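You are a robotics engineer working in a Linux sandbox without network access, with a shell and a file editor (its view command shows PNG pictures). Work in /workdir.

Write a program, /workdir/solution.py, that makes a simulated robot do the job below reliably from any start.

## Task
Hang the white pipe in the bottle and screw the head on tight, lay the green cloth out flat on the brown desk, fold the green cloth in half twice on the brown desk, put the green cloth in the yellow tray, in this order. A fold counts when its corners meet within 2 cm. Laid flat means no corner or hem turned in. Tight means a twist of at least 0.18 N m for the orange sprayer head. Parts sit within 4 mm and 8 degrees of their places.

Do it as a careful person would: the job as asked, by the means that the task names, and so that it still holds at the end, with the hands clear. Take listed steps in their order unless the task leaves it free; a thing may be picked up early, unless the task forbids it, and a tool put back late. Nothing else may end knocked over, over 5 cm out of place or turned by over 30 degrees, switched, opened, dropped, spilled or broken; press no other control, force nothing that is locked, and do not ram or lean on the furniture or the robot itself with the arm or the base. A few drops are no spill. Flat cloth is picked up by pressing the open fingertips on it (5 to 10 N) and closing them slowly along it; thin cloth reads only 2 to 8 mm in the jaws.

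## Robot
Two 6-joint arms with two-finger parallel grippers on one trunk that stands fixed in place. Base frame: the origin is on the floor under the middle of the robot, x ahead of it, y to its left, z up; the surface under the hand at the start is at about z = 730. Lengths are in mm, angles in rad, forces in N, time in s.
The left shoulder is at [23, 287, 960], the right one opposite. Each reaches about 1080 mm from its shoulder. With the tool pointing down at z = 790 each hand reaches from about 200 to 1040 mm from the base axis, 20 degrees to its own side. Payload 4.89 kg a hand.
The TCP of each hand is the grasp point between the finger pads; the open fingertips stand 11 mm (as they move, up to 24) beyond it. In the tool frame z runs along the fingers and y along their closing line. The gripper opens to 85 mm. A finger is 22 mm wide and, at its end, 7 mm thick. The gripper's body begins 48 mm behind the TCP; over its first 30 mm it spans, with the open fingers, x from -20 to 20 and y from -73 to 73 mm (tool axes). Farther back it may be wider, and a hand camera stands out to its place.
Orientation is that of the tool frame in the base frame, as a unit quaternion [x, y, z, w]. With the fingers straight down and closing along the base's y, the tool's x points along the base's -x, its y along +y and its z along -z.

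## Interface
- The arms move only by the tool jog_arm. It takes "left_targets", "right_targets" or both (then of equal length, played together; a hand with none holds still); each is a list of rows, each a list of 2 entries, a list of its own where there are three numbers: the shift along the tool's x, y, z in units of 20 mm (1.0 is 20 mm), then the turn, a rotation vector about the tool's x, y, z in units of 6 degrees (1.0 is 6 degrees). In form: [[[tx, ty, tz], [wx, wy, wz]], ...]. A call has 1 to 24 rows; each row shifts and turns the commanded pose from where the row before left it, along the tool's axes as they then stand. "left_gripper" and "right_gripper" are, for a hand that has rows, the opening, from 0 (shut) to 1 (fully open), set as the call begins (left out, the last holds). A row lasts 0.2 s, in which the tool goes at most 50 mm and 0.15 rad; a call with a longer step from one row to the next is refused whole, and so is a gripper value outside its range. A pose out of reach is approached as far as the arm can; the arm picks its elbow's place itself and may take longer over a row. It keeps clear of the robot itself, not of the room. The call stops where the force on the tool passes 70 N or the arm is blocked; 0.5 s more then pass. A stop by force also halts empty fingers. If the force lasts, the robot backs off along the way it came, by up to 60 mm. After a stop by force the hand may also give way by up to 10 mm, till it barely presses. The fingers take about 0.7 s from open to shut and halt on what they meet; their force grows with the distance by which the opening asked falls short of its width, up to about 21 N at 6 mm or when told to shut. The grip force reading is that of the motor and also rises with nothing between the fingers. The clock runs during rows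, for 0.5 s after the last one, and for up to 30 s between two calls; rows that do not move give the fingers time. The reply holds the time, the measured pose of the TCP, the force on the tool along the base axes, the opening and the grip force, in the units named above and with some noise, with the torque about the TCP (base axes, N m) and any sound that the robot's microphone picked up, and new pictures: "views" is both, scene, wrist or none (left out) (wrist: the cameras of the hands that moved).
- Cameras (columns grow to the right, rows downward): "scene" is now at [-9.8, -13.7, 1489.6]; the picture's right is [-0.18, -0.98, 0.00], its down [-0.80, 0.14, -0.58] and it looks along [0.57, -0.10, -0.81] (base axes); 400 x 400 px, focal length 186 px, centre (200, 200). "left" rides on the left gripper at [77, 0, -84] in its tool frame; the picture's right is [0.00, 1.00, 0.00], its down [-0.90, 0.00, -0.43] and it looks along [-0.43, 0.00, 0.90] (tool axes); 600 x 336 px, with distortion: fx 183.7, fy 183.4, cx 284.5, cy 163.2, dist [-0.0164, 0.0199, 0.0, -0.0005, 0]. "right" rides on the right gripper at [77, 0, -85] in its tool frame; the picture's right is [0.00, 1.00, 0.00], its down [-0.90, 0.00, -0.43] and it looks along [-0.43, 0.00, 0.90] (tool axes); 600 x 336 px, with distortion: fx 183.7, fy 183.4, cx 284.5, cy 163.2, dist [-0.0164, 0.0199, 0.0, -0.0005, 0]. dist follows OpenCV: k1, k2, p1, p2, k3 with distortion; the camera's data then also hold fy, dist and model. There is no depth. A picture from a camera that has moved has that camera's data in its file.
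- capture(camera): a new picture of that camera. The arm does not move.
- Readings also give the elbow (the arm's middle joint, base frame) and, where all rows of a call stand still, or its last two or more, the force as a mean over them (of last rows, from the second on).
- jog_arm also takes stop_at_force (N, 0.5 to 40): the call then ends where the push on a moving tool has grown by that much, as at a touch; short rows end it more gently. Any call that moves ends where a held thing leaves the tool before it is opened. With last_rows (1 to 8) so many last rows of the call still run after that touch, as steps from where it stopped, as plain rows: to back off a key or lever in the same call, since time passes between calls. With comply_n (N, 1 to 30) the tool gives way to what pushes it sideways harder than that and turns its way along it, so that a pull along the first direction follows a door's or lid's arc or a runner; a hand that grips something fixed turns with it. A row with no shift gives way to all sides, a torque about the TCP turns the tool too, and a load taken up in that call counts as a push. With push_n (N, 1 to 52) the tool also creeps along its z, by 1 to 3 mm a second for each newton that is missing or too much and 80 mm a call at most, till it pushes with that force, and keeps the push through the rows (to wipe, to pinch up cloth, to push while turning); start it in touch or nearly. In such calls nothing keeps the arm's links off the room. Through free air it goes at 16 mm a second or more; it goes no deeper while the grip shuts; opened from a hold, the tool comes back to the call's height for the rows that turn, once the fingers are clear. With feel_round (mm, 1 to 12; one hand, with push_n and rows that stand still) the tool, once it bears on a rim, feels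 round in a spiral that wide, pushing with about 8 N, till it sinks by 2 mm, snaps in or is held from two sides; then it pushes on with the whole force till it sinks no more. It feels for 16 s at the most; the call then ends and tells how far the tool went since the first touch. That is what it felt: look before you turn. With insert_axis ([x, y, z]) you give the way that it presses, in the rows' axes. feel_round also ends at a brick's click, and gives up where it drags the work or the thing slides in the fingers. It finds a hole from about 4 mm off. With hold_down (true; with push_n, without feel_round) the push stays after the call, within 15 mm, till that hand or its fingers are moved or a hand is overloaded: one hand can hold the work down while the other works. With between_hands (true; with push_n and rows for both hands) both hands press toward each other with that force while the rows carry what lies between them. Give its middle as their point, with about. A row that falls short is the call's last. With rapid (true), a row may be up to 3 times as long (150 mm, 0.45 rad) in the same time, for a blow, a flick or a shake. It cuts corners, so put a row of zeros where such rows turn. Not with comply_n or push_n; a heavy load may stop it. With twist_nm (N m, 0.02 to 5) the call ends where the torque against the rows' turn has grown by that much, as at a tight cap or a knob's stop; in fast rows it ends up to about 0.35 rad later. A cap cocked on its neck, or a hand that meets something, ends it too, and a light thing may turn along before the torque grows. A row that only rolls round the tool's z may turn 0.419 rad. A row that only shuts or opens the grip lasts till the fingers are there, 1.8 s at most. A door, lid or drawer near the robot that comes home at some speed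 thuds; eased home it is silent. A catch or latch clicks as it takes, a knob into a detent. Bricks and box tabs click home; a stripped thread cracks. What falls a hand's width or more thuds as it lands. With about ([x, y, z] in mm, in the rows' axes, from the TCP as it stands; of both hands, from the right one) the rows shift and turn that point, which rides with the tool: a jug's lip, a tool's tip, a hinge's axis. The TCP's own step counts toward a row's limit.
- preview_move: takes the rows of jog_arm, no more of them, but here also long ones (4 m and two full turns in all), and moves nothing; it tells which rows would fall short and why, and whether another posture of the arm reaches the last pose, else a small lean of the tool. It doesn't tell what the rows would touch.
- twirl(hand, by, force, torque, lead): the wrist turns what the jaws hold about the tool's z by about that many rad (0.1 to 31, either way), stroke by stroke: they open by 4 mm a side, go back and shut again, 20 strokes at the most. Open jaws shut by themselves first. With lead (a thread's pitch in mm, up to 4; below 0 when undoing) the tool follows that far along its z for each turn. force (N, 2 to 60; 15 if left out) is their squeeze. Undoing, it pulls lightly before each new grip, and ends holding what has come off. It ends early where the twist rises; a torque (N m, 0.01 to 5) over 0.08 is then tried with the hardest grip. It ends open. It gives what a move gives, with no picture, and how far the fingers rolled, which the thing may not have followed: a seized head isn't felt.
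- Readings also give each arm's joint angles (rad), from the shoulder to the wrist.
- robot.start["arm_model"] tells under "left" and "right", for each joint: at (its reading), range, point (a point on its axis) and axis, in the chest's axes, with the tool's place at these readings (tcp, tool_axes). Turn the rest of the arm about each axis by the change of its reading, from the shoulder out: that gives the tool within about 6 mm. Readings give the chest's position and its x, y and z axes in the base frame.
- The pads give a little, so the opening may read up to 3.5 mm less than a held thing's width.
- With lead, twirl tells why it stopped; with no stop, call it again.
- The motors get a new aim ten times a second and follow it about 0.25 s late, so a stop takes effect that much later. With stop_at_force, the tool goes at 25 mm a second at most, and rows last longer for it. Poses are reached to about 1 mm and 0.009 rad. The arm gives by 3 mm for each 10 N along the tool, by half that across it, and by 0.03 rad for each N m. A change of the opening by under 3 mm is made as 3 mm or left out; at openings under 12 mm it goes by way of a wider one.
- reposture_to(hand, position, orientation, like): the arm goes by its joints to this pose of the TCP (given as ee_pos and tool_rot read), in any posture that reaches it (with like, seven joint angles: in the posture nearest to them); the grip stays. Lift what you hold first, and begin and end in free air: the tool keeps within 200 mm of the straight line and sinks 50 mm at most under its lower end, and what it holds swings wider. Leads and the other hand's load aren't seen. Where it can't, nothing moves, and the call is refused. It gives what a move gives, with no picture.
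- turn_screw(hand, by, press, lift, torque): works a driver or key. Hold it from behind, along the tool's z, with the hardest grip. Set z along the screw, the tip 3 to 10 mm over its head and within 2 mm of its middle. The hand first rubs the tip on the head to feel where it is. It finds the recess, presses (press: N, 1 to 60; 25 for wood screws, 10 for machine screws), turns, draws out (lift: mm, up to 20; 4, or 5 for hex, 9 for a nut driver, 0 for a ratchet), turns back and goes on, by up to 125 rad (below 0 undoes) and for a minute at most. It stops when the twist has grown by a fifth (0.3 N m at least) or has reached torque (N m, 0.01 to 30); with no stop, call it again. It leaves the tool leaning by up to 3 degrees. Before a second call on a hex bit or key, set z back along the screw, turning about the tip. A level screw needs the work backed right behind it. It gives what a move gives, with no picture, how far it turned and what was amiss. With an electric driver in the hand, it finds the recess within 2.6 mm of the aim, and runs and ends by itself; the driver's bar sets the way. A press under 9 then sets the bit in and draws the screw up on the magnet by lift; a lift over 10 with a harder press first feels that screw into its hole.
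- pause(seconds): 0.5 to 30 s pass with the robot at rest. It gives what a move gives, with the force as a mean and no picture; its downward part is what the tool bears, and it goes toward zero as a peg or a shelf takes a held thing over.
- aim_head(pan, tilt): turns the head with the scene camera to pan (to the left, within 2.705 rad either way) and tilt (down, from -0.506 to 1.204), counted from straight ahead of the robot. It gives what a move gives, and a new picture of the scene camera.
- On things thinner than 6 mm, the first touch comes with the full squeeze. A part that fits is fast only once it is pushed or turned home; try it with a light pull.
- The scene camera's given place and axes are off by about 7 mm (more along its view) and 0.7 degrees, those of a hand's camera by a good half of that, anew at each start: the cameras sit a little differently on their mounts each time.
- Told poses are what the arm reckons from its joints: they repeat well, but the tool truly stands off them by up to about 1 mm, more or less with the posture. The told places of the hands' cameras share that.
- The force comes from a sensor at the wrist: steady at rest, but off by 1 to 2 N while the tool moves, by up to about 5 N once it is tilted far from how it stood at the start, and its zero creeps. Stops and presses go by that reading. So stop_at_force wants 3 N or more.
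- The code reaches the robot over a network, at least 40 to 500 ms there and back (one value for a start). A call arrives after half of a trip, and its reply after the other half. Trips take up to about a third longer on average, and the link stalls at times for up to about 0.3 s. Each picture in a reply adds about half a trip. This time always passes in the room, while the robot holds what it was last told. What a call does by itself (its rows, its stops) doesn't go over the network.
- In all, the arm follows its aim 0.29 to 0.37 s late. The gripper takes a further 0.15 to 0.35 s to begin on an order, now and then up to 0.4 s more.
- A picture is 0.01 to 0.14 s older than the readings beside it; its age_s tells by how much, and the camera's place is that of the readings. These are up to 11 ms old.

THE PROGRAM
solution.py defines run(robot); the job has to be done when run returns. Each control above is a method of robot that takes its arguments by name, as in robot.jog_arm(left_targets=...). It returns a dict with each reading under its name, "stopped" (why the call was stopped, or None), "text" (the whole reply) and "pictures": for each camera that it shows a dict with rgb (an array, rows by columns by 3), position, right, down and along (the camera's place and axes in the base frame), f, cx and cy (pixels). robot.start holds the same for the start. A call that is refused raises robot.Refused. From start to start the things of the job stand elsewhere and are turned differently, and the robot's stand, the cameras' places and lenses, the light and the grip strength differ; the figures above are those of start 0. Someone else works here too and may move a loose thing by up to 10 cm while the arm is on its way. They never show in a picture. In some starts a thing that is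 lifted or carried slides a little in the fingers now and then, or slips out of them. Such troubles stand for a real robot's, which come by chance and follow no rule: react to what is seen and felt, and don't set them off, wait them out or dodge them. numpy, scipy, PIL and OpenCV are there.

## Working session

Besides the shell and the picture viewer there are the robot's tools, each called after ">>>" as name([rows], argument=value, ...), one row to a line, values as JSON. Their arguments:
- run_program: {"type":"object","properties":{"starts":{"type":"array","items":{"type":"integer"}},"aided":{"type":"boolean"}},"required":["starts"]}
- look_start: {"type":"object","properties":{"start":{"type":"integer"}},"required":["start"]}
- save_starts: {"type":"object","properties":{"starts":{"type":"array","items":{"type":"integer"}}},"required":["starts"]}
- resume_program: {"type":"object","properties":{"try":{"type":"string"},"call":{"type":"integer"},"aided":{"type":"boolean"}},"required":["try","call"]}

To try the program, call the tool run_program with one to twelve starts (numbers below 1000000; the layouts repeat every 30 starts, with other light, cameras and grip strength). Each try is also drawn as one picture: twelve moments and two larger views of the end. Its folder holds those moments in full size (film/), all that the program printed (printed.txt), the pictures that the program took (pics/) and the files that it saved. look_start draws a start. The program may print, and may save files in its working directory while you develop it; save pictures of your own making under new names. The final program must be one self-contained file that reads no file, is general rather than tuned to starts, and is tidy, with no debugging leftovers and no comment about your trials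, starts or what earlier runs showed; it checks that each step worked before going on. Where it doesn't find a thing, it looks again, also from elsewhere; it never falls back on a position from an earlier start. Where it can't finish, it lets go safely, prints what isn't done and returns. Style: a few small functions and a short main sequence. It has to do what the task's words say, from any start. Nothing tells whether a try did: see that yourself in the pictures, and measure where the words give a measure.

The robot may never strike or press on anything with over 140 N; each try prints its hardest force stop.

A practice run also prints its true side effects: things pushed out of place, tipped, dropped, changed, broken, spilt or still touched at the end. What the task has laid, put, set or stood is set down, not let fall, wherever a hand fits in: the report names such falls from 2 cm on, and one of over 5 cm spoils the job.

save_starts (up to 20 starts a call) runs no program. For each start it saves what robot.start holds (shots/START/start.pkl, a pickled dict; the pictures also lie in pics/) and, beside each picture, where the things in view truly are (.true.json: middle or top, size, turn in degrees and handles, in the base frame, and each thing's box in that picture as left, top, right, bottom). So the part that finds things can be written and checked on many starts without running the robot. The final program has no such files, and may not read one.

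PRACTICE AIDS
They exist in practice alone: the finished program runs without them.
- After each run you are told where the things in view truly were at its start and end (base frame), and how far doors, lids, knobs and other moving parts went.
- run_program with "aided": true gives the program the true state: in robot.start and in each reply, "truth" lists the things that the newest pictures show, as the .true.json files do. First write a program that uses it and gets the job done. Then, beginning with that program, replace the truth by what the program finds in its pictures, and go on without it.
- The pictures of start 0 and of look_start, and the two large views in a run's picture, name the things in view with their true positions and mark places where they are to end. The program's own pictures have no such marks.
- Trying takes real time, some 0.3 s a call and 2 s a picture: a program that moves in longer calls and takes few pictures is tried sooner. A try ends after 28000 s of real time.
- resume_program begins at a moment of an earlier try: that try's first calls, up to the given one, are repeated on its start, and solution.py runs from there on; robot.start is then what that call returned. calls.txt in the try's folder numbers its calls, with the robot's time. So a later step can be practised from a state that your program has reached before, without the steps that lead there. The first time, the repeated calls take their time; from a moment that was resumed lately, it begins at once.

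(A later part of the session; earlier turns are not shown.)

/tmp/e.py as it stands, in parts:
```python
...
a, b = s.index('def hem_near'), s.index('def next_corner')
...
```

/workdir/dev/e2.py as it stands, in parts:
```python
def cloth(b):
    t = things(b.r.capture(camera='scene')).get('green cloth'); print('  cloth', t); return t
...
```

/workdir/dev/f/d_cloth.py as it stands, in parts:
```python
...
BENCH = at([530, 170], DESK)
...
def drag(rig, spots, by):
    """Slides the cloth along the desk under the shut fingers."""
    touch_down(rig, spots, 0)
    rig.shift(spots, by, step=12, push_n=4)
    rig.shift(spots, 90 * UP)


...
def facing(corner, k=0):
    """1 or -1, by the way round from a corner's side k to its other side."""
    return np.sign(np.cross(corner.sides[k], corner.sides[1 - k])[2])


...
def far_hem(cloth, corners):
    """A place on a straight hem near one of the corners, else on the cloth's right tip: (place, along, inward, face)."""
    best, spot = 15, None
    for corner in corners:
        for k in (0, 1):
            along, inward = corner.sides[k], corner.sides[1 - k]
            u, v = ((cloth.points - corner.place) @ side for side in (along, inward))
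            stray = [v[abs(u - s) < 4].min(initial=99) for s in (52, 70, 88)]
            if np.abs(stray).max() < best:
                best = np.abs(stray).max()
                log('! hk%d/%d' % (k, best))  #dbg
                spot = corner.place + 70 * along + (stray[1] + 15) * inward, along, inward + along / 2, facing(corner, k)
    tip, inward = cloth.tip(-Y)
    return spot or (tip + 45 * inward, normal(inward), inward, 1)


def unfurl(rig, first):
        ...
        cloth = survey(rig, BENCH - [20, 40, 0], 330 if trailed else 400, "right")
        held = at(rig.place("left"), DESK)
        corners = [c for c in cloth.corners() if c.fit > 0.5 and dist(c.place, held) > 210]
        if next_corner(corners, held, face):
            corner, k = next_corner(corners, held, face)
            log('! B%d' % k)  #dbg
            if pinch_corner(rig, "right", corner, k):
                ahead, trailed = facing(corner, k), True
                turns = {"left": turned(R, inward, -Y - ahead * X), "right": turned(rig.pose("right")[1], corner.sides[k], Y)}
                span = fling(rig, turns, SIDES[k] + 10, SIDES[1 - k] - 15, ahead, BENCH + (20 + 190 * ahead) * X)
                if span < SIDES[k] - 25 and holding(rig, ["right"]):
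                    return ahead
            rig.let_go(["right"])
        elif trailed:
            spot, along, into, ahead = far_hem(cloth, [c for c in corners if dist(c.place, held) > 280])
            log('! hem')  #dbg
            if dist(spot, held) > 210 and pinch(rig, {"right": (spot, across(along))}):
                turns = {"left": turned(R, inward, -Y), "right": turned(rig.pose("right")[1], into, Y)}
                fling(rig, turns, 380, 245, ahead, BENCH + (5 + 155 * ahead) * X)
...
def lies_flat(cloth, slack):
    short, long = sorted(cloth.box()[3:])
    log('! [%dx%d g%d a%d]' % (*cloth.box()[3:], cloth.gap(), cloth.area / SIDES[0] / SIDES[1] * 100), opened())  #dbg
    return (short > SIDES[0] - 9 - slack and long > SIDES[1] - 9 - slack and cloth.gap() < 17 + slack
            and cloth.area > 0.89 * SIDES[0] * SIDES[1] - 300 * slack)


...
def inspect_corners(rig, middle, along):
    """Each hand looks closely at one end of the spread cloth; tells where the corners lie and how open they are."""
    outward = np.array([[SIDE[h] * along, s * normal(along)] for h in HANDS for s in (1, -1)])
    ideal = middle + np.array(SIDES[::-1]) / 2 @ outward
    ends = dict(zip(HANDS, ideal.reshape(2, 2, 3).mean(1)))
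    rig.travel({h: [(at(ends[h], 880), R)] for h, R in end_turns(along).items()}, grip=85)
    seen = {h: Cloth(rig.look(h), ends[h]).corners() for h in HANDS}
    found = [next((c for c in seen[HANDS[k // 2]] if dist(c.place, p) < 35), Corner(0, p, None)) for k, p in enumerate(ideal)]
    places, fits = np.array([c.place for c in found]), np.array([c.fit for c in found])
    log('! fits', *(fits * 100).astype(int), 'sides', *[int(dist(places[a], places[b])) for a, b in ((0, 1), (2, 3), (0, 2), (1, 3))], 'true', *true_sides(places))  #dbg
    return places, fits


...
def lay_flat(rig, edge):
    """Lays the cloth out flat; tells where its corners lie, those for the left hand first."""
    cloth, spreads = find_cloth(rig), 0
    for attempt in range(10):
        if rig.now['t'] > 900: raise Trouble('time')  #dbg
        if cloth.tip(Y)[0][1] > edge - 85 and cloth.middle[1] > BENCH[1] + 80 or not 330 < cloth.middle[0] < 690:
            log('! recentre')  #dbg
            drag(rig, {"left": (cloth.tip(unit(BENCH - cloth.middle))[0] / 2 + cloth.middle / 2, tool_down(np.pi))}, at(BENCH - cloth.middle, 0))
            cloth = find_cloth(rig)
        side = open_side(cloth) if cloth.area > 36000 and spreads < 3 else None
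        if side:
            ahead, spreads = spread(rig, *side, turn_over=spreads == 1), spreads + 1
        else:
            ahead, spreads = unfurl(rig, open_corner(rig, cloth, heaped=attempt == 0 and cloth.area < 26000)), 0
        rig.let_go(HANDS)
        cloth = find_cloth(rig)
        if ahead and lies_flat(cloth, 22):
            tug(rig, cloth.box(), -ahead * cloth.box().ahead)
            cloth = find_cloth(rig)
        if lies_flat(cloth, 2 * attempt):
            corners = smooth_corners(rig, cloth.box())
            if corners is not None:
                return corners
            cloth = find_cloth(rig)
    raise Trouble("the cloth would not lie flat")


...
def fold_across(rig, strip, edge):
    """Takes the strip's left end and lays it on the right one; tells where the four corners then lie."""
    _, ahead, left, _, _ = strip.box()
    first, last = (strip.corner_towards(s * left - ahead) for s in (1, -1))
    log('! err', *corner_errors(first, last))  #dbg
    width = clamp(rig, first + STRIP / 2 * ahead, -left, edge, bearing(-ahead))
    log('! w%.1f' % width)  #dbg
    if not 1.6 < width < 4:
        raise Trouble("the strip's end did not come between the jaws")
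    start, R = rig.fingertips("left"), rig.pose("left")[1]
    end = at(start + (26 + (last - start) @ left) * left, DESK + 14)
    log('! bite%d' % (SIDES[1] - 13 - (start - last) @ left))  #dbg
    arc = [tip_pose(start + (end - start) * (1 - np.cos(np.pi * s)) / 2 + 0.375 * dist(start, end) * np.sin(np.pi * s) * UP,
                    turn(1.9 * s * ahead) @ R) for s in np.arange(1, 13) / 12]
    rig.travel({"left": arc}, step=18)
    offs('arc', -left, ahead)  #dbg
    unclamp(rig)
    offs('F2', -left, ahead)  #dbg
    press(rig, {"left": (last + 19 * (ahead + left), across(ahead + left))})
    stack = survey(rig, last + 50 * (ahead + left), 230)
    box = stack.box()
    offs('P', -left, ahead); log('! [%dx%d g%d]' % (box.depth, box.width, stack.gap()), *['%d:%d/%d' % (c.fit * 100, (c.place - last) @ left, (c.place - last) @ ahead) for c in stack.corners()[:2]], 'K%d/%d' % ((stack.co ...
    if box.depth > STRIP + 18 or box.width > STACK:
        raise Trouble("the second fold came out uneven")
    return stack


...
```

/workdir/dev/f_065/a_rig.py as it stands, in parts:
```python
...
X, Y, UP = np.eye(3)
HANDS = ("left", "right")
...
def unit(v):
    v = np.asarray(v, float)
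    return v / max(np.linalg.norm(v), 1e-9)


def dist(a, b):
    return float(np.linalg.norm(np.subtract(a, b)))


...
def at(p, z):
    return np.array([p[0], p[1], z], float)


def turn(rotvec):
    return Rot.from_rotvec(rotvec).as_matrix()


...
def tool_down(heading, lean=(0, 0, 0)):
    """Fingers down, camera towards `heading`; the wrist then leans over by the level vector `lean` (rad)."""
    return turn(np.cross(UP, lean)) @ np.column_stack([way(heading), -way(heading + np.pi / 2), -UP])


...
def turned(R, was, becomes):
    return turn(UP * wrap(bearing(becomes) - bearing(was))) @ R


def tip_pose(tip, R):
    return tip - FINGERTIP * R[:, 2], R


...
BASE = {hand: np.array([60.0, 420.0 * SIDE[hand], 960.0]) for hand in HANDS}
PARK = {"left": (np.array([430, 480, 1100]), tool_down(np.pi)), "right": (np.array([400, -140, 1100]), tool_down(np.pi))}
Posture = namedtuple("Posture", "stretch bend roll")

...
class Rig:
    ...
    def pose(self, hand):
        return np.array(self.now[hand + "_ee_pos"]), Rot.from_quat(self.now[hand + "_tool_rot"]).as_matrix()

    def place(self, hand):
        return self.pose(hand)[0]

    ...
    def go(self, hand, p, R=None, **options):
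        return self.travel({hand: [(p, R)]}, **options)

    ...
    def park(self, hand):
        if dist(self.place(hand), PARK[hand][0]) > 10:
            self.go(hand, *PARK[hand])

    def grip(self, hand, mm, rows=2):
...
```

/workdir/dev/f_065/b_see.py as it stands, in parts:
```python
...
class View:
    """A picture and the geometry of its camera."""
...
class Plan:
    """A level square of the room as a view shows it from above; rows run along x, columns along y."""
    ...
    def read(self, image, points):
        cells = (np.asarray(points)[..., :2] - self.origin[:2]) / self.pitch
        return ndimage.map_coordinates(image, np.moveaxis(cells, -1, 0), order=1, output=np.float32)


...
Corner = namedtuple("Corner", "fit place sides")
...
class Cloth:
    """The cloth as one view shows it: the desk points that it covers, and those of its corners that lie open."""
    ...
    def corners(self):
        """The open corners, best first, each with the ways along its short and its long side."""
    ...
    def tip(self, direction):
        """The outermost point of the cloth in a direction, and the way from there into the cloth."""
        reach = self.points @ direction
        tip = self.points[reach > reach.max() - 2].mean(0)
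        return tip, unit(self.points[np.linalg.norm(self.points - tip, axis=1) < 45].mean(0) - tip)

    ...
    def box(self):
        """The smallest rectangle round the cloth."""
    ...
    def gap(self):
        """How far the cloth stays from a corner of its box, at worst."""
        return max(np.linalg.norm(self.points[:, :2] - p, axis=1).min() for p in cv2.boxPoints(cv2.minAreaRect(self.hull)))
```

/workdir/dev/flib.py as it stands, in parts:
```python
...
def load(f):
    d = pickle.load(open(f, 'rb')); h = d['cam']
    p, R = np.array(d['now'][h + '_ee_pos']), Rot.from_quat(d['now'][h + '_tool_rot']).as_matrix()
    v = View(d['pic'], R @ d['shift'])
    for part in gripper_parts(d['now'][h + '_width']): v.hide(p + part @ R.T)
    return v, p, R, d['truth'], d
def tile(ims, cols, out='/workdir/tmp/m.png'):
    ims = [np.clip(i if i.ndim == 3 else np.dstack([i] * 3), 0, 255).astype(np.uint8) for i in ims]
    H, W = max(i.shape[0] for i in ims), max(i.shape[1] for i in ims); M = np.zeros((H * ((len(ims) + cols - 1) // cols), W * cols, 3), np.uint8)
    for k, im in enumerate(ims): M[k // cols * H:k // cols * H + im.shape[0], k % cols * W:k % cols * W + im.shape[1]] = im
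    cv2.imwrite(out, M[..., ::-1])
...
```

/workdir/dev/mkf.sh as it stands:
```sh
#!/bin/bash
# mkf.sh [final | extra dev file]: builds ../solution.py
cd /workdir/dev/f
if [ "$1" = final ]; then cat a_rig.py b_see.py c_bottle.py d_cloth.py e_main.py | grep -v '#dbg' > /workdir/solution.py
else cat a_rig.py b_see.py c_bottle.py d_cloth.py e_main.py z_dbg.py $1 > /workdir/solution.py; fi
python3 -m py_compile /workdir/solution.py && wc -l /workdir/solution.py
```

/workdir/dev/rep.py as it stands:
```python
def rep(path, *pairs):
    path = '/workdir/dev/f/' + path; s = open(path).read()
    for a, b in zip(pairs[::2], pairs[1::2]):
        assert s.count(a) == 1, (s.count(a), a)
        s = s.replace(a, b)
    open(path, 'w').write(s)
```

```bash
cd /workdir/dev; python3 - <<'EOF'
exec(open('/workdir/dev/rep.py').read())
rep('a_rig.py',
'''PARK = {"left": (np.array([430, 480, 1100]), tool_down(np.pi)), "right": (np.array([400, -140, 1100]), tool_down(np.pi))}
''', '''PARK = {"left": np.array([430, 480, 1100]), "right": np.array([400, -140, 1100])}
''',
'''        if dist(self.place(hand), PARK[hand][0]) > 10:
            self.go(hand, *PARK[hand])
''', '''        if dist(self.place(hand), PARK[hand]) > 10:
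            self.go(hand, PARK[hand], tool_down(np.pi))
''')
rep('b_see.py',
'''        return max(np.linalg.norm(self.points[:, :2] - p, axis=1).min() for p in cv2.boxPoints(cv2.minAreaRect(self.hull)))
''', '''        corners = cv2.boxPoints(cv2.minAreaRect(self.hull))
        return max(np.linalg.norm(self.points[:, :2] - p, axis=1).min() for p in corners)
''')
rep('d_cloth.py',
'''"""A place on a straight hem near one of the corners, else on the cloth's right tip: (place, along, inward, face)."""''',
'''"""A place on a straight hem near a corner, else on the cloth's right tip: (place, along, inward, face)."""''',
'''                spot = corner.place + 70 * along + (stray[1] + 15) * inward, along, inward + along / 2, facing(corner, k)
''', '''                place = corner.place + 70 * along + (stray[1] + 15) * inward
                spot = place, along, inward + along / 2, facing(corner, k)
''',
'''                turns = {"left": turned(R, inward, -Y - ahead * X), "right": turned(rig.pose("right")[1], corner.sides[k], Y)}
''', '''                turns = {"left": turned(R, inward, -Y - ahead * X),
                         "right": turned(rig.pose("right")[1], corner.sides[k], Y)}
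''',
'''    found = [next((c for c in seen[HANDS[k // 2]] if dist(c.place, p) < 35), Corner(0, p, None)) for k, p in enumerate(ideal)]
''', '''    found = [next((c for c in seen[HANDS[k // 2]] if dist(c.place, p) < 35), Corner(0, p, None))
             for k, p in enumerate(ideal)]
''',
'''            drag(rig, {"left": (cloth.tip(unit(BENCH - cloth.middle))[0] / 2 + cloth.middle / 2, tool_down(np.pi))}, at(BENCH - cloth.middle, 0))
''', '''            by = at(BENCH - cloth.middle, 0)
            drag(rig, {"left": ((cloth.tip(unit(by))[0] + cloth.middle) / 2, tool_down(np.pi))}, by)
''',
'''    arc = [tip_pose(start + (end - start) * (1 - np.cos(np.pi * s)) / 2 + 0.375 * dist(start, end) * np.sin(np.pi * s) * UP,
                    turn(1.9 * s * ahead) @ R) for s in np.arange(1, 13) / 12]
''', '''    rise = 0.375 * dist(start, end) * UP
    arc = [tip_pose(start + (end - start) * (1 - np.cos(np.pi * s)) / 2 + rise * np.sin(np.pi * s),
                    turn(1.9 * s * ahead) @ R) for s in np.arange(1, 13) / 12]
''')
EOF
awk 'length>120 && !/#dbg/ {print FILENAME": "FNR": "length}' f/[a-e]_*.py; ./mkf.sh final; grep -n "log(\|tell(\|offs(\|dbg" /workdir/solution.py; python3 -m pyflakes /workdir/solution.py; cd /workdir/tmp; python3 ../dev/mock.py 2>&1 | tail -5
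```

```text
1357 /workdir/solution.py
290:    return np.log(rgb[..., a] / rgb[..., b])
328:    light = np.log(smooth(view.rgb.mean(2), 0.6) + 8)
393:    pale = smooth(tint(plan.rgb, 2, 0) + 0.5 * np.log(plan.rgb[..., 2] + 12), 0.8)
414:    light = np.log(smooth(plan.rgb[..., 2], 0.7) + 12)
431:    pale = smooth(tint(view.rgb, 2, 0) + np.log(view.rgb[..., 2] + 12.0), 0.6)
462:        green, blue = np.log(rgb[..., 1] / rgb[..., 0]), np.log(rgb[..., 2] / rgb[..., 0])
! s 
! > 
! w2.4
! slant0.00
lost sight of the cloth
python3.13: No module named pyflakes
```

```bash
cd /workdir/dev; ./mkf.sh final; grep -c "dbg\|Spy" /workdir/solution.py; cp /workdir/solution.py /workdir/dev/final_066.py; cp -r f f_066
```

```text
1357 /workdir/solution.py
0
```

>>> run_program(starts=[400,401,402,403,404,405,406,407,408,409,410,411])

```text
start 400: the program ran to its end; ended at 1134 s after 426 calls; force stops 0; side effects: none; picture: runs/066_start400/film.png
truly, at the start (base frame, mm): small bottle middle [440.0, -398.0, 809.0], turned 150.0 degrees; suction pipe middle [590.0, -422.0, 741.0], turned 150.0 degrees; orange sprayer head middle [504.0, -319.0, 764.0], turned 150.0 degrees; green cloth middle [635.0, 299.0, 753.0], its own corners [[689.0, 287.0, 731.0], [678.0, 206.0, 761.0], [588.0, 329.0, 731.0], [693.0, 385.0, 735.0]], 25% lying open; brown desk top [663.0, 5.0, 730.0], turned -90.0 degrees; round tray top [537.0, -391.0, 734.0], turned 150.0 degrees; yellow tray middle [537.0, -391.0, 756.0], turned 150.0 degrees
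truly, at the end (base frame, mm): small bottle middle [440.0, -400.0, 809.0], turned 151.0 degrees; suction pipe middle [440.0, -400.0, 823.0], turned -61.0 degrees; orange sprayer head middle [426.0, -393.0, 902.0], turned -26.0 degrees; green cloth middle [550.0, -404.0, 741.0], its own corners [[529.0, -317.0, 746.0], [524.0, -317.0, 746.0], [535.0, -299.0, 742.0], [535.0, -305.0, 735.0]], 26% lying open; brown desk top [663.0, 5.0, 730.0], turned -90.0 degrees; round tray top [536.0, -389.0, 734.0], turned 150.0 degrees

start 401: the program ran to its end; ended at 664 s after 296 calls; force stops 0; side effects: none; picture: runs/066_start401/film.png
truly, at the start (base frame, mm): small bottle middle [690.0, -290.0, 809.0], turned -34.0 degrees; suction pipe middle [542.0, -256.0, 741.0], turned -34.0 degrees; orange sprayer head middle [622.0, -364.0, 764.0], turned -34.0 degrees; green cloth middle [595.0, 271.0, 751.0], its own corners [[631.0, 279.0, 733.0], [664.0, 188.0, 757.0], [587.0, 191.0, 731.0], [611.0, 375.0, 732.0]], 21% lying open; brown desk top [663.0, 5.0, 730.0], turned -90.0 degrees; round tray top [593.0, -291.0, 734.0], turned -34.0 degrees; yellow tray middle [593.0, -291.0, 756.0], turned -34.0 degrees
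truly, at the end (base frame, mm): small bottle middle [686.0, -291.0, 809.0], turned -39.0 degrees; orange sprayer head middle [700.0, -299.0, 902.0], turned 150.0 degrees; green cloth middle [566.0, -271.0, 738.0], its own corners [[573.0, -368.0, 744.0], [572.0, -348.0, 752.0], [571.0, -372.0, 735.0], [571.0, -369.0, 737.0]], 27% lying open; brown desk top [663.0, 5.0, 730.0], turned -90.0 degrees; round tray top [589.0, -289.0, 734.0], turned -36.0 degrees; yellow tray middle [589.0, -289.0, 756.0], turned -36.0 degrees

start 402: the program ran to its end; ended at 1104 s after 411 calls; force stops 0; side effects: none; picture: runs/066_start402/film.png
truly, at the start (base frame, mm): small bottle middle [555.0, -285.0, 809.0], turned 81.0 degrees; suction pipe middle [586.0, -434.0, 741.0], turned 81.0 degrees; orange sprayer head middle [651.0, -317.0, 764.0], turned 81.0 degrees; green cloth middle [639.0, 293.0, 754.0], its own corners [[671.0, 287.0, 731.0], [678.0, 211.0, 742.0], [621.0, 201.0, 736.0], [672.0, 389.0, 736.0]], 20% lying open; brown desk top [713.0, -45.0, 730.0], turned -90.0 degrees; round tray top [597.0, -373.0, 734.0], turned 81.0 degrees; yellow tray middle [597.0, -373.0, 756.0], turned 81.0 degrees
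truly, at the end (base frame, mm): small bottle middle [557.0, -281.0, 809.0], turned 75.0 degrees; orange sprayer head middle [572.0, -287.0, 902.0], turned 159.0 degrees; green cloth middle [594.0, -384.0, 739.0], its own corners [[679.0, -325.0, 735.0], [668.0, -315.0, 736.0], [677.0, -342.0, 744.0], [675.0, -339.0, 744.0]], 28% lying open; brown desk top [713.0, -45.0, 730.0], turned -90.0 degrees; round tray top [596.0, -371.0, 734.0], turned 79.0 degrees

start 403: the program ran to its end; ended at 604 s after 293 calls; force stops 0; side effects: none; picture: runs/066_start403/film.png
truly, at the start (base frame, mm): small bottle middle [652.0, -375.0, 809.0], turned 79.0 degrees; suction pipe middle [677.0, -525.0, 741.0], turned 79.0 degrees; orange sprayer head middle [747.0, -410.0, 764.0], turned 79.0 degrees; green cloth middle [632.0, 118.0, 747.0], its own corners [[664.0, 131.0, 731.0], [702.0, 34.0, 758.0], [634.0, 27.0, 731.0], [644.0, 222.0, 732.0]], 22% lying open; brown desk top [613.0, -145.0, 730.0], turned -90.0 degrees; round tray top [690.0, -465.0, 734.0], turned 79.0 degrees
truly, at the end (base frame, mm): small bottle middle [654.0, -372.0, 809.0], turned 75.0 degrees; orange sprayer head middle [668.0, -378.0, 902.0], turned 160.0 degrees; green cloth middle [681.0, -490.0, 738.0], its own corners [[762.0, -444.0, 742.0], [758.0, -446.0, 747.0], [770.0, -441.0, 735.0], [773.0, -443.0, 739.0]], 27% lying open; brown desk top [613.0, -145.0, 730.0], turned -90.0 degrees; round tray top [687.0, -463.0, 734.0], turned 76.0 degrees

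start 404: the program ran to its end; ended at 721 s after 338 calls; force stops 0; side effects: none; picture: runs/066_start404/film.png
truly, at the start (base frame, mm): small bottle middle [813.0, -188.0, 809.0], turned 10.0 degrees; suction pipe middle [682.0, -265.0, 741.0], turned 10.0 degrees; orange sprayer head middle [814.0, -289.0, 764.0], turned 10.0 degrees; green cloth middle [648.0, 342.0, 751.0], its own corners [[664.0, 322.0, 731.0], [677.0, 253.0, 740.0], [669.0, 350.0, 776.0], [697.0, 434.0, 731.0]], 23% lying open; brown desk top [713.0, 5.0, 730.0], turned -90.0 degrees; round tray top [743.0, -255.0, 734.0], turned 10.0 degrees; yellow tray middle [743.0, -255.0, 756.0], turned 10.0 degrees
truly, at the end (base frame, mm): small bottle middle [810.0, -188.0, 809.0], turned 15.0 degrees; orange sprayer head middle [825.0, -192.0, 902.0], turned 165.0 degrees; green cloth middle [718.0, -264.0, 742.0], its own corners [[783.0, -330.0, 735.0], [783.0, -334.0, 736.0], [782.0, -329.0, 738.0], [778.0, -326.0, 741.0]], 25% lying open; brown desk top [713.0, 5.0, 730.0], turned -90.0 degrees; round tray top [740.0, -257.0, 734.0], turned 10.0 degrees

start 405: the program ran to its end; ended at 730 s after 312 calls; force stops 0; side effects: none; picture: runs/066_start405/film.png
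truly, at the start (base frame, mm): small bottle middle [771.0, -363.0, 809.0], turned -34.0 degrees; suction pipe middle [623.0, -328.0, 741.0], turned -34.0 degrees; orange sprayer head middle [702.0, -437.0, 764.0], turned -34.0 degrees; green cloth middle [657.0, 350.0, 756.0], its own corners [[699.0, 347.0, 740.0], [696.0, 268.0, 737.0], [587.0, 325.0, 821.0], [729.0, 422.0, 732.0]], 20% lying open; brown desk top [713.0, 5.0, 730.0], turned -90.0 degrees; round tray top [674.0, -364.0, 734.0], turned -34.0 degrees; yellow tray middle [674.0, -364.0, 756.0], turned -34.0 degrees
truly, at the end (base frame, mm): small bottle middle [766.0, -367.0, 809.0], turned -42.0 degrees; orange sprayer head middle [779.0, -375.0, 902.0], turned 147.0 degrees; green cloth middle [649.0, -351.0, 742.0], its own corners [[650.0, -445.0, 741.0], [648.0, -435.0, 745.0], [653.0, -445.0, 735.0], [650.0, -445.0, 739.0]], 24% lying open; brown desk top [713.0, 5.0, 730.0], turned -90.0 degrees; round tray top [669.0, -364.0, 734.0], turned -36.0 degrees

start 406: the program ran to its end; ended at 913 s after 431 calls; force stops 0; side effects: none; picture: runs/066_start406/film.png
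truly, at the start (base frame, mm): small bottle middle [575.0, -209.0, 809.0], turned 53.0 degrees; suction pipe middle [532.0, -354.0, 741.0], turned 53.0 degrees; orange sprayer head middle [645.0, -282.0, 764.0], turned 53.0 degrees; green cloth middle [589.0, 209.0, 751.0], its own corners [[639.0, 219.0, 738.0], [649.0, 124.0, 746.0], [570.0, 116.0, 731.0], [621.0, 317.0, 732.0]], 25% lying open; brown desk top [663.0, -95.0, 730.0], turned -90.0 degrees; round tray top [570.0, -306.0, 734.0], turned 53.0 degrees; yellow tray middle [570.0, -306.0, 756.0], turned 53.0 degrees
truly, at the end (base frame, mm): small bottle middle [571.0, -212.0, 809.0], turned 51.0 degrees; orange sprayer head middle [586.0, -216.0, 902.0], turned 166.0 degrees; green cloth middle [551.0, -325.0, 738.0], its own corners [[647.0, -316.0, 740.0], [649.0, -319.0, 739.0], [652.0, -322.0, 737.0], [645.0, -315.0, 735.0]], 27% lying open; brown desk top [663.0, -95.0, 730.0], turned -90.0 degrees; round tray top [567.0, -308.0, 734.0], turned 53.0 degrees; yellow tray middle [567.0, -308.0, 756.0], turned 53.0 degrees

start 407: the program ran to its end; ended at 674 s after 296 calls; force stops 0; side effects: none; picture: runs/066_start407/film.png
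truly, at the start (base frame, mm): small bottle middle [739.0, -345.0, 809.0], turned 75.0 degrees; suction pipe middle [755.0, -495.0, 741.0], turned 75.0 degrees; orange sprayer head middle [832.0, -385.0, 764.0], turned 75.0 degrees; green cloth middle [645.0, 240.0, 753.0], its own corners [[684.0, 232.0, 735.0], [671.0, 153.0, 751.0], [582.0, 179.0, 767.0], [693.0, 342.0, 732.0]], 23% lying open; brown desk top [663.0, -95.0, 730.0], turned -90.0 degrees; round tray top [772.0, -436.0, 734.0], turned 75.0 degrees; yellow tray middle [772.0, -436.0, 756.0], turned 75.0 degrees
truly, at the end (base frame, mm): small bottle middle [737.0, -345.0, 809.0], turned 70.0 degrees; suction pipe middle [737.0, -345.0, 823.0], turned -60.0 degrees; orange sprayer head middle [752.0, -350.0, 902.0], turned 160.0 degrees; green cloth middle [763.0, -460.0, 743.0], its own corners [[853.0, -434.0, 743.0], [848.0, -434.0, 744.0], [852.0, -428.0, 735.0], [855.0, -428.0, 737.0]], 25% lying open; brown desk top [663.0, -95.0, 730.0], turned -90.0 degrees; round tray top [767.0, -438.0, 734.0], turned 73.0 degrees

start 408: the program ran to its end; ended at 813 s after 380 calls; force stops 0; side effects: none; picture: runs/066_start408/film.png
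truly, at the start (base frame, mm): small bottle middle [649.0, -154.0, 809.0], turned 137.0 degrees; suction pipe middle [789.0, -211.0, 741.0], turned 137.0 degrees; orange sprayer head middle [728.0, -92.0, 764.0], turned 137.0 degrees; green cloth middle [617.0, 284.0, 753.0], its own corners [[675.0, 263.0, 750.0], [654.0, 193.0, 740.0], [570.0, 248.0, 731.0], [677.0, 356.0, 744.0]], 19% lying open; brown desk top [713.0, 5.0, 730.0], turned -90.0 degrees; round tray top [745.0, -169.0, 734.0], turned 137.0 degrees; yellow tray middle [745.0, -169.0, 756.0], turned 137.0 degrees
truly, at the end (base frame, mm): small bottle middle [651.0, -151.0, 809.0], turned 134.0 degrees; orange sprayer head middle [637.0, -143.0, 902.0], turned -30.0 degrees; green cloth middle [765.0, -169.0, 741.0], its own corners [[771.0, -79.0, 739.0], [773.0, -78.0, 737.0], [778.0, -71.0, 736.0], [783.0, -80.0, 735.0]], 26% lying open; brown desk top [713.0, 5.0, 730.0], turned -90.0 degrees; round tray top [746.0, -165.0, 734.0], turned 136.0 degrees

start 409: the program ran to its end; ended at 685 s after 321 calls; force stops 0; side effects: none; picture: runs/066_start409/film.png
truly, at the start (base frame, mm): small bottle middle [531.0, -319.0, 809.0], turned 163.0 degrees; suction pipe middle [682.0, -309.0, 741.0], turned 163.0 degrees; orange sprayer head middle [575.0, -228.0, 764.0], turned 163.0 degrees; green cloth middle [713.0, 117.0, 752.0], its own corners [[739.0, 114.0, 731.0], [787.0, 48.0, 741.0], [671.0, 88.0, 763.0], [726.0, 228.0, 732.0]], 21% lying open; brown desk top [713.0, -145.0, 730.0], turned -90.0 degrees; round tray top [624.0, -290.0, 734.0], turned 163.0 degrees; yellow tray middle [624.0, -290.0, 756.0], turned 163.0 degrees
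truly, at the end (base frame, mm): small bottle middle [532.0, -320.0, 809.0], turned 163.0 degrees; orange sprayer head middle [519.0, -311.0, 902.0], turned -32.0 degrees; green cloth middle [651.0, -302.0, 740.0], its own corners [[614.0, -211.0, 738.0], [619.0, -218.0, 740.0], [615.0, -209.0, 735.0], [618.0, -209.0, 736.0]], 25% lying open; brown desk top [713.0, -145.0, 730.0], turned -90.0 degrees; round tray top [623.0, -290.0, 734.0], turned 163.0 degrees; yellow tray middle [623.0, -290.0, 756.0], turned 163.0 degrees

start 410: the program ran to its end; ended at 638 s after 305 calls; force stops 0; side effects: none; picture: runs/066_start410/film.png
truly, at the start (base frame, mm): small bottle middle [558.0, -339.0, 809.0], turned 91.0 degrees; suction pipe middle [616.0, -479.0, 741.0], turned 91.0 degrees; orange sprayer head middle [658.0, -352.0, 764.0], turned 91.0 degrees; green cloth middle [683.0, 246.0, 750.0], its own corners [[720.0, 253.0, 732.0], [744.0, 173.0, 754.0], [639.0, 212.0, 751.0], [692.0, 351.0, 732.0]], 22% lying open; brown desk top [713.0, -45.0, 730.0], turned -90.0 degrees; round tray top [615.0, -417.0, 734.0], turned 91.0 degrees; yellow tray middle [615.0, -417.0, 756.0], turned 91.0 degrees
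truly, at the end (base frame, mm): small bottle middle [559.0, -331.0, 809.0], turned 85.0 degrees; suction pipe middle [558.0, -331.0, 823.0], turned -73.0 degrees; orange sprayer head middle [573.0, -338.0, 902.0], turned 155.0 degrees; green cloth middle [622.0, -442.0, 738.0], its own corners [[708.0, -392.0, 740.0], [704.0, -394.0, 741.0], [703.0, -388.0, 735.0], [707.0, -390.0, 736.0]], 27% lying open; brown desk top [713.0, -45.0, 730.0], turned -90.0 degrees; round tray top [614.0, -412.0, 734.0], turned 89.0 degrees

start 411: the program ran to its end; ended at 705 s after 298 calls; force stops 0; side effects: none; picture: runs/066_start411/film.png
truly, at the start (base frame, mm): small bottle middle [798.0, -324.0, 809.0], turned -1.0 degrees; suction pipe middle [655.0, -376.0, 741.0], turned -1.0 degrees; orange sprayer head middle [780.0, -424.0, 764.0], turned -1.0 degrees; green cloth middle [615.0, 275.0, 753.0], its own corners [[646.0, 264.0, 731.0], [611.0, 183.0, 747.0], [531.0, 245.0, 750.0], [693.0, 351.0, 732.0]], 22% lying open; brown desk top [713.0, -45.0, 730.0], turned -90.0 degrees; round tray top [717.0, -378.0, 734.0], turned -1.0 degrees; yellow tray middle [717.0, -378.0, 756.0], turned -1.0 degrees
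truly, at the end (base frame, mm): small bottle middle [797.0, -322.0, 809.0], turned -2.0 degrees; orange sprayer head middle [811.0, -327.0, 902.0], turned 160.0 degrees; green cloth middle [688.0, -368.0, 738.0], its own corners [[745.0, -445.0, 743.0], [746.0, -442.0, 744.0], [746.0, -449.0, 735.0], [748.0, -449.0, 737.0]], 26% lying open; brown desk top [713.0, -45.0, 730.0], turned -90.0 degrees; round tray top [715.0, -375.0, 734.0], turned -2.0 degrees
```

```bash
cd /workdir/runs; ls 066_start400; for r in 066*; do echo $r: $(cat $r/printed.txt); done; cat > /workdir/dev/ends.py <<'EOF'
import sys,glob,re,itertools,numpy as np
print([f for f in glob.glob('/workdir/runs/%s_start*/*'%sys.argv[1])][:8])
EOF
python3 - <<'EOF'
import numpy as np, itertools
E={400:[[529.0, -317.0, 746.0], [524.0, -317.0, 746.0], [535.0, -299.0, 742.0], [535.0, -305.0, 735.0]],
401:[[573.0, -368.0, 744.0], [572.0, -348.0, 752.0], [571.0, -372.0, 735.0], [571.0, -369.0, 737.0]],
402:[[679.0, -325.0, 735.0], [668.0, -315.0, 736.0], [677.0, -342.0, 744.0], [675.0, -339.0, 744.0]],
403:[[762.0, -444.0, 742.0], [758.0, -446.0, 747.0], [770.0, -441.0, 735.0], [773.0, -443.0, 739.0]],
404:[[783.0, -330.0, 735.0], [783.0, -334.0, 736.0], [782.0, -329.0, 738.0], [778.0, -326.0, 741.0]],
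405:[[650.0, -445.0, 741.0], [648.0, -435.0, 745.0], [653.0, -445.0, 735.0], [650.0, -445.0, 739.0]],
406:[[647.0, -316.0, 740.0], [649.0, -319.0, 739.0], [652.0, -322.0, 737.0], [645.0, -315.0, 735.0]],
407:[[853.0, -434.0, 743.0], [848.0, -434.0, 744.0], [852.0, -428.0, 735.0], [855.0, -428.0, 737.0]],
408:[[771.0, -79.0, 739.0], [773.0, -78.0, 737.0], [778.0, -71.0, 736.0], [783.0, -80.0, 735.0]],
409:[[614.0, -211.0, 738.0], [619.0, -218.0, 740.0], [615.0, -209.0, 735.0], [618.0, -209.0, 736.0]],
410:[[708.0, -392.0, 740.0], [704.0, -394.0, 741.0], [703.0, -388.0, 735.0], [707.0, -390.0, 736.0]],
411:[[745.0, -445.0, 743.0], [746.0, -442.0, 744.0], [746.0, -449.0, 735.0], [748.0, -449.0, 737.0]]}
for k,v in E.items():
    v=np.array(v); D={ij:round(np.linalg.norm(v[ij[0]]-v[ij[1]])) for ij in itertools.combinations(range(4),2)}
    print(k,max(D.values()),D, 'xy',max(round(np.linalg.norm((v[i]-v[j])[:2])) for i,j in D))
EOF
```

```text
calls.txt
film
film.png
pics
printed.txt
solution.py
066_start400:
066_start401:
066_start402:
066_start403:
066_start404:
066_start405:
066_start406:
066_start407:
066_start408:
066_start409:
066_start410:
066_start411:
400 21 {(0, 1): 5, (0, 2): 19, (0, 3): 17, (1, 2): 21, (1, 3): 20, (2, 3): 9} xy 21
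401 29 {(0, 1): 22, (0, 2): 10, (0, 3): 7, (1, 2): 29, (1, 3): 26, (2, 3): 4} xy 24
402 30 {(0, 1): 15, (0, 2): 19, (0, 3): 17, (1, 2): 30, (1, 3): 26, (2, 3): 4} xy 28
403 18 {(0, 1): 7, (0, 2): 11, (0, 3): 11, (1, 2): 18, (1, 3): 17, (2, 3): 5} xy 15
404 11 {(0, 1): 4, (0, 2): 3, (0, 3): 9, (1, 2): 5, (1, 3): 11, (2, 3): 6} xy 9
405 15 {(0, 1): 11, (0, 2): 7, (0, 3): 2, (1, 2): 15, (1, 3): 12, (2, 3): 5} xy 11
406 10 {(0, 1): 4, (0, 2): 8, (0, 3): 5, (1, 2): 5, (1, 3): 7, (2, 3): 10} xy 10
407 12 {(0, 1): 5, (0, 2): 10, (0, 3): 9, (1, 2): 12, (1, 3): 12, (2, 3): 4} xy 9
408 13 {(0, 1): 3, (0, 2): 11, (0, 3): 13, (1, 2): 9, (1, 3): 10, (2, 3): 10} xy 12
409 11 {(0, 1): 9, (0, 2): 4, (0, 3): 5, (1, 2): 11, (1, 3): 10, (2, 3): 3} xy 10
410 9 {(0, 1): 5, (0, 2): 8, (0, 3): 5, (1, 2): 9, (1, 3): 7, (2, 3): 5} xy 6
411 11 {(0, 1): 3, (0, 2): 9, (0, 3): 8, (1, 2): 11, (1, 3): 10, (2, 3): 3} xy 7
```

```bash
cd /workdir/runs; ls 066_start401/pics | tail -30; tail -75 066_start401/calls.txt | cut -c1-200
```

```text
213_left.json
213_left.png
222_left.json
222_left.png
224_left.json
224_left.png
225_right.json
225_right.png
238_left.json
238_left.png
239_right.json
239_right.png
257_left.json
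257_left.png
274_left.json
274_left.png
283_left.json
283_left.png
286_right.json
286_right.png
299_right.json
299_right.png
302_left.json
302_left.png
324_left.json
324_left.png
329_right.json
329_right.png
342_right.json
342_right.png
222 494.4 s jog_arm
223 500.2 s jog_arm
224 501.9 s jog_arm
225 503.9 s jog_arm
226 505.6 s jog_arm
227 509.1 s jog_arm
228 511.4 s jog_arm
229 512.5 s jog_arm
230 513.8 s jog_arm
231 516.0 s jog_arm
232 516.2 s capture
233 518.8 s jog_arm
234 521.5 s jog_arm
235 527.3 s jog_arm
236 530.0 s jog_arm
237 531.1 s jog_arm
238 532.4 s jog_arm
239 536.3 s jog_arm
240 536.6 s capture
241 539.1 s jog_arm
242 540.3 s jog_arm
243 540.6 s capture
244 544.5 s jog_arm
245 545.7 s jog_arm
246 548.4 s jog_arm
247 550.5 s jog_arm
248 556.2 s jog_arm
249 557.6 s jog_arm
250 559.5 s jog_arm
251 561.0 s jog_arm
252 562.5 s jog_arm
253 565.1 s jog_arm
254 566.2 s jog_arm
255 566.4 s capture
256 570.7 s jog_arm
257 571.8 s jog_arm
258 572.1 s capture
259 575.2 s jog_arm
260 576.8 s jog_arm
261 577.9 s jog_arm
262 581.0 s jog_arm
263 583.1 s jog_arm
264 585.4 s jog_arm
265 591.2 s jog_arm
266 596.3 s jog_arm
267 602.1 s jog_arm
268 606.8 s jog_arm
269 608.8 s jog_arm
270 610.5 s jog_arm
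271 612.6 s jog_arm
272 615.6 s jog_arm
273 617.6 s jog_arm
274 618.8 s jog_arm
275 620.1 s jog_arm
276 622.0 s jog_arm
277 623.6 s jog_arm
278 623.9 s capture
279 627.8 s jog_arm
280 630.1 s jog_arm
281 632.2 s jog_arm
282 633.4 s jog_arm
283 633.7 s capture
284 637.5 s jog_arm
285 638.6 s jog_arm
286 641.3 s jog_arm
287 643.4 s jog_arm
288 649.2 s jog_arm
289 651.1 s jog_arm
290 653.4 s jog_arm
291 654.9 s jog_arm
292 656.5 s jog_arm
293 659.0 s jog_arm
294 660.1 s jog_arm
295 660.4 s capture
296 663.6 s jog_arm
```

View /workdir/runs/066_start401/film.png

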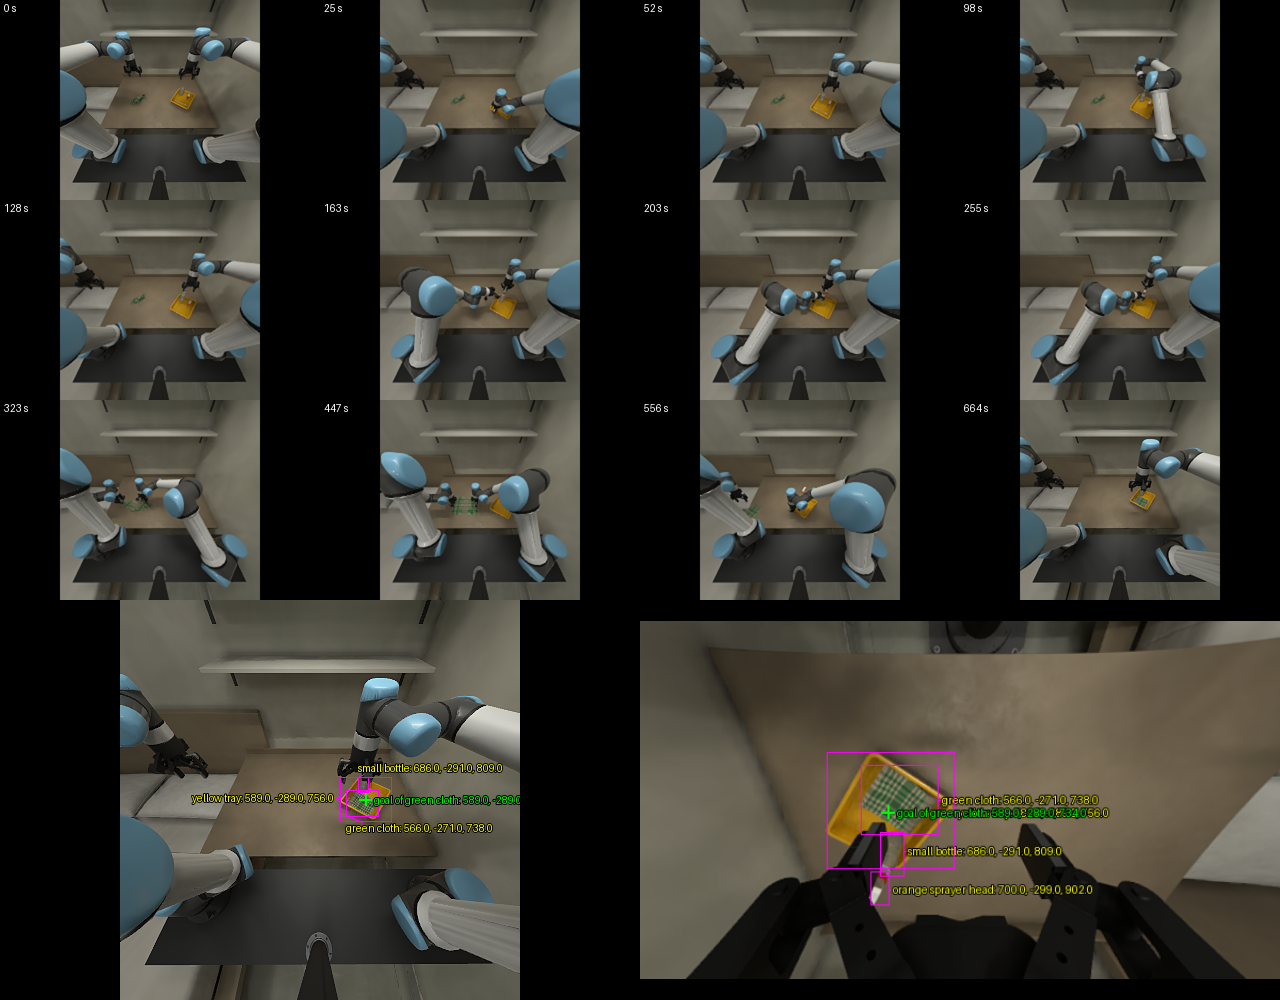

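```bash
cat /workdir/runs/066_start401/pics/257_left.json | head -c 900; cat > /workdir/dev/t_fin.py <<'EOF'
"""t_fin.py run/start last_n half scale cols: top views of the last cloth pictures of an unaided run"""
import sys,glob,json,numpy as np,cv2
sys.path.insert(0,'/workdir/dev'); import final_066 as S
from PIL import Image
half,scale,cols=int(sys.argv[1]),float(sys.argv[2]),int(sys.argv[3]); tiles=[]
for spec in sys.argv[4:]:
    run,start,sel=spec.split('/')
    fs=sorted(glob.glob(f'/workdir/runs/{run}_start{start}/pics/*.png'))
    if ':' in sel: a,b=sel.split(':'); fs=fs[int(a):int(b) if b else None]
    else: fs=[f for f in fs if f.split('/')[-1].split('_')[0] in sel.split(',')]
    for f in fs:
        j=json.load(open(f[:-4]+'.json')); j=j.get('camera',j) if isinstance(j.get('camera'),dict) else j
        j['rgb']=np.array(Image.open(f).convert('RGB')); v=S.View(j)
        c=v.eye+v.axes[2]*(730-v.eye[2])/v.axes[2][2]
        try:
            cl=S.Cloth(v,c); m=cl.middle; b=cl.box(); t='%dx%d g%d '%(b.depth,b.width,cl.gap())+' '.join('%d'%(k.fit*100) for k in cl.corners())
        except Exception as e: m=c; t=''
        p=S.Plan(v,m,half,732,1/scale); im=np.ascontiguousarray(np.clip(p.rgb[::-1,::-1]*1.3,0,255).astype(np.uint8))
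        cv2.putText(im,start+' '+f.split('/')[-1][:5]+' '+t,(3,14),0,0.45,(255,255,255),1); tiles.append(im)
while len(tiles)%cols: tiles.append(0*tiles[0])
Image.fromarray(np.vstack([np.hstack(tiles[i:i+cols]) for i in range(0,len(tiles),cols)])).save('/workdir/tmp/m.png')
EOF
cd /workdir/dev; python3 t_fin.py 190 1.0 4 066/401/-14:-2
```

```text
{"position": [502.3, 500.1, 1028.7], "right": [0.001, 1.0, 0.0009], "down": [0.9683, -0.0012, 0.2499], "along": [0.2499, 0.0007, -0.9683], "f": 183.7, "cx": 284.5, "cy": 163.2, "fy": 183.4, "dist": [-0.0164, 0.0199, 0.0, -0.0005, 0], "model": "radial", "age_s": 0.037}
```

View /workdir/tmp/m.png

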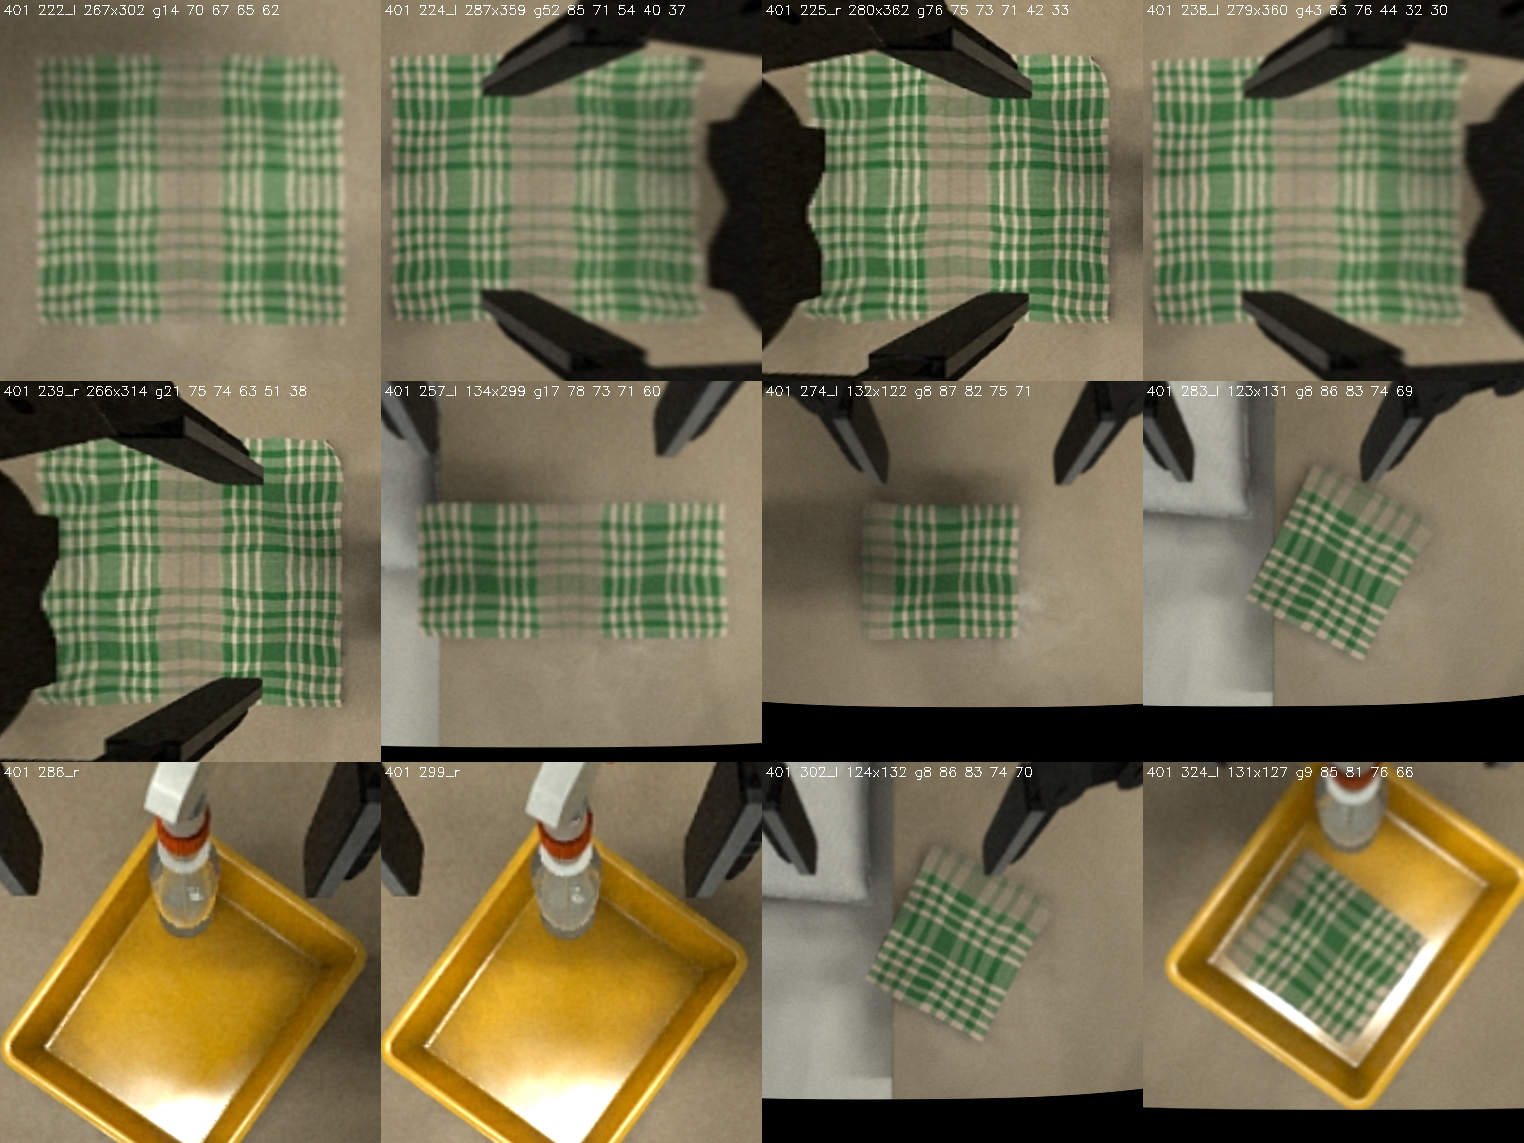

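```bash
cd /workdir/dev; python3 t_fin.py 190 1.0 4 066/400/-14:-6 066/400/-4:-2 066/402/-14:-6 066/402/-4:-2; python3 -c "
from PIL import Image; i=Image.open('/workdir/tmp/m.png'); i.resize((i.width*4//5,i.height*4//5)).save('/workdir/tmp/m.png')"
```

```text
(no output)
```

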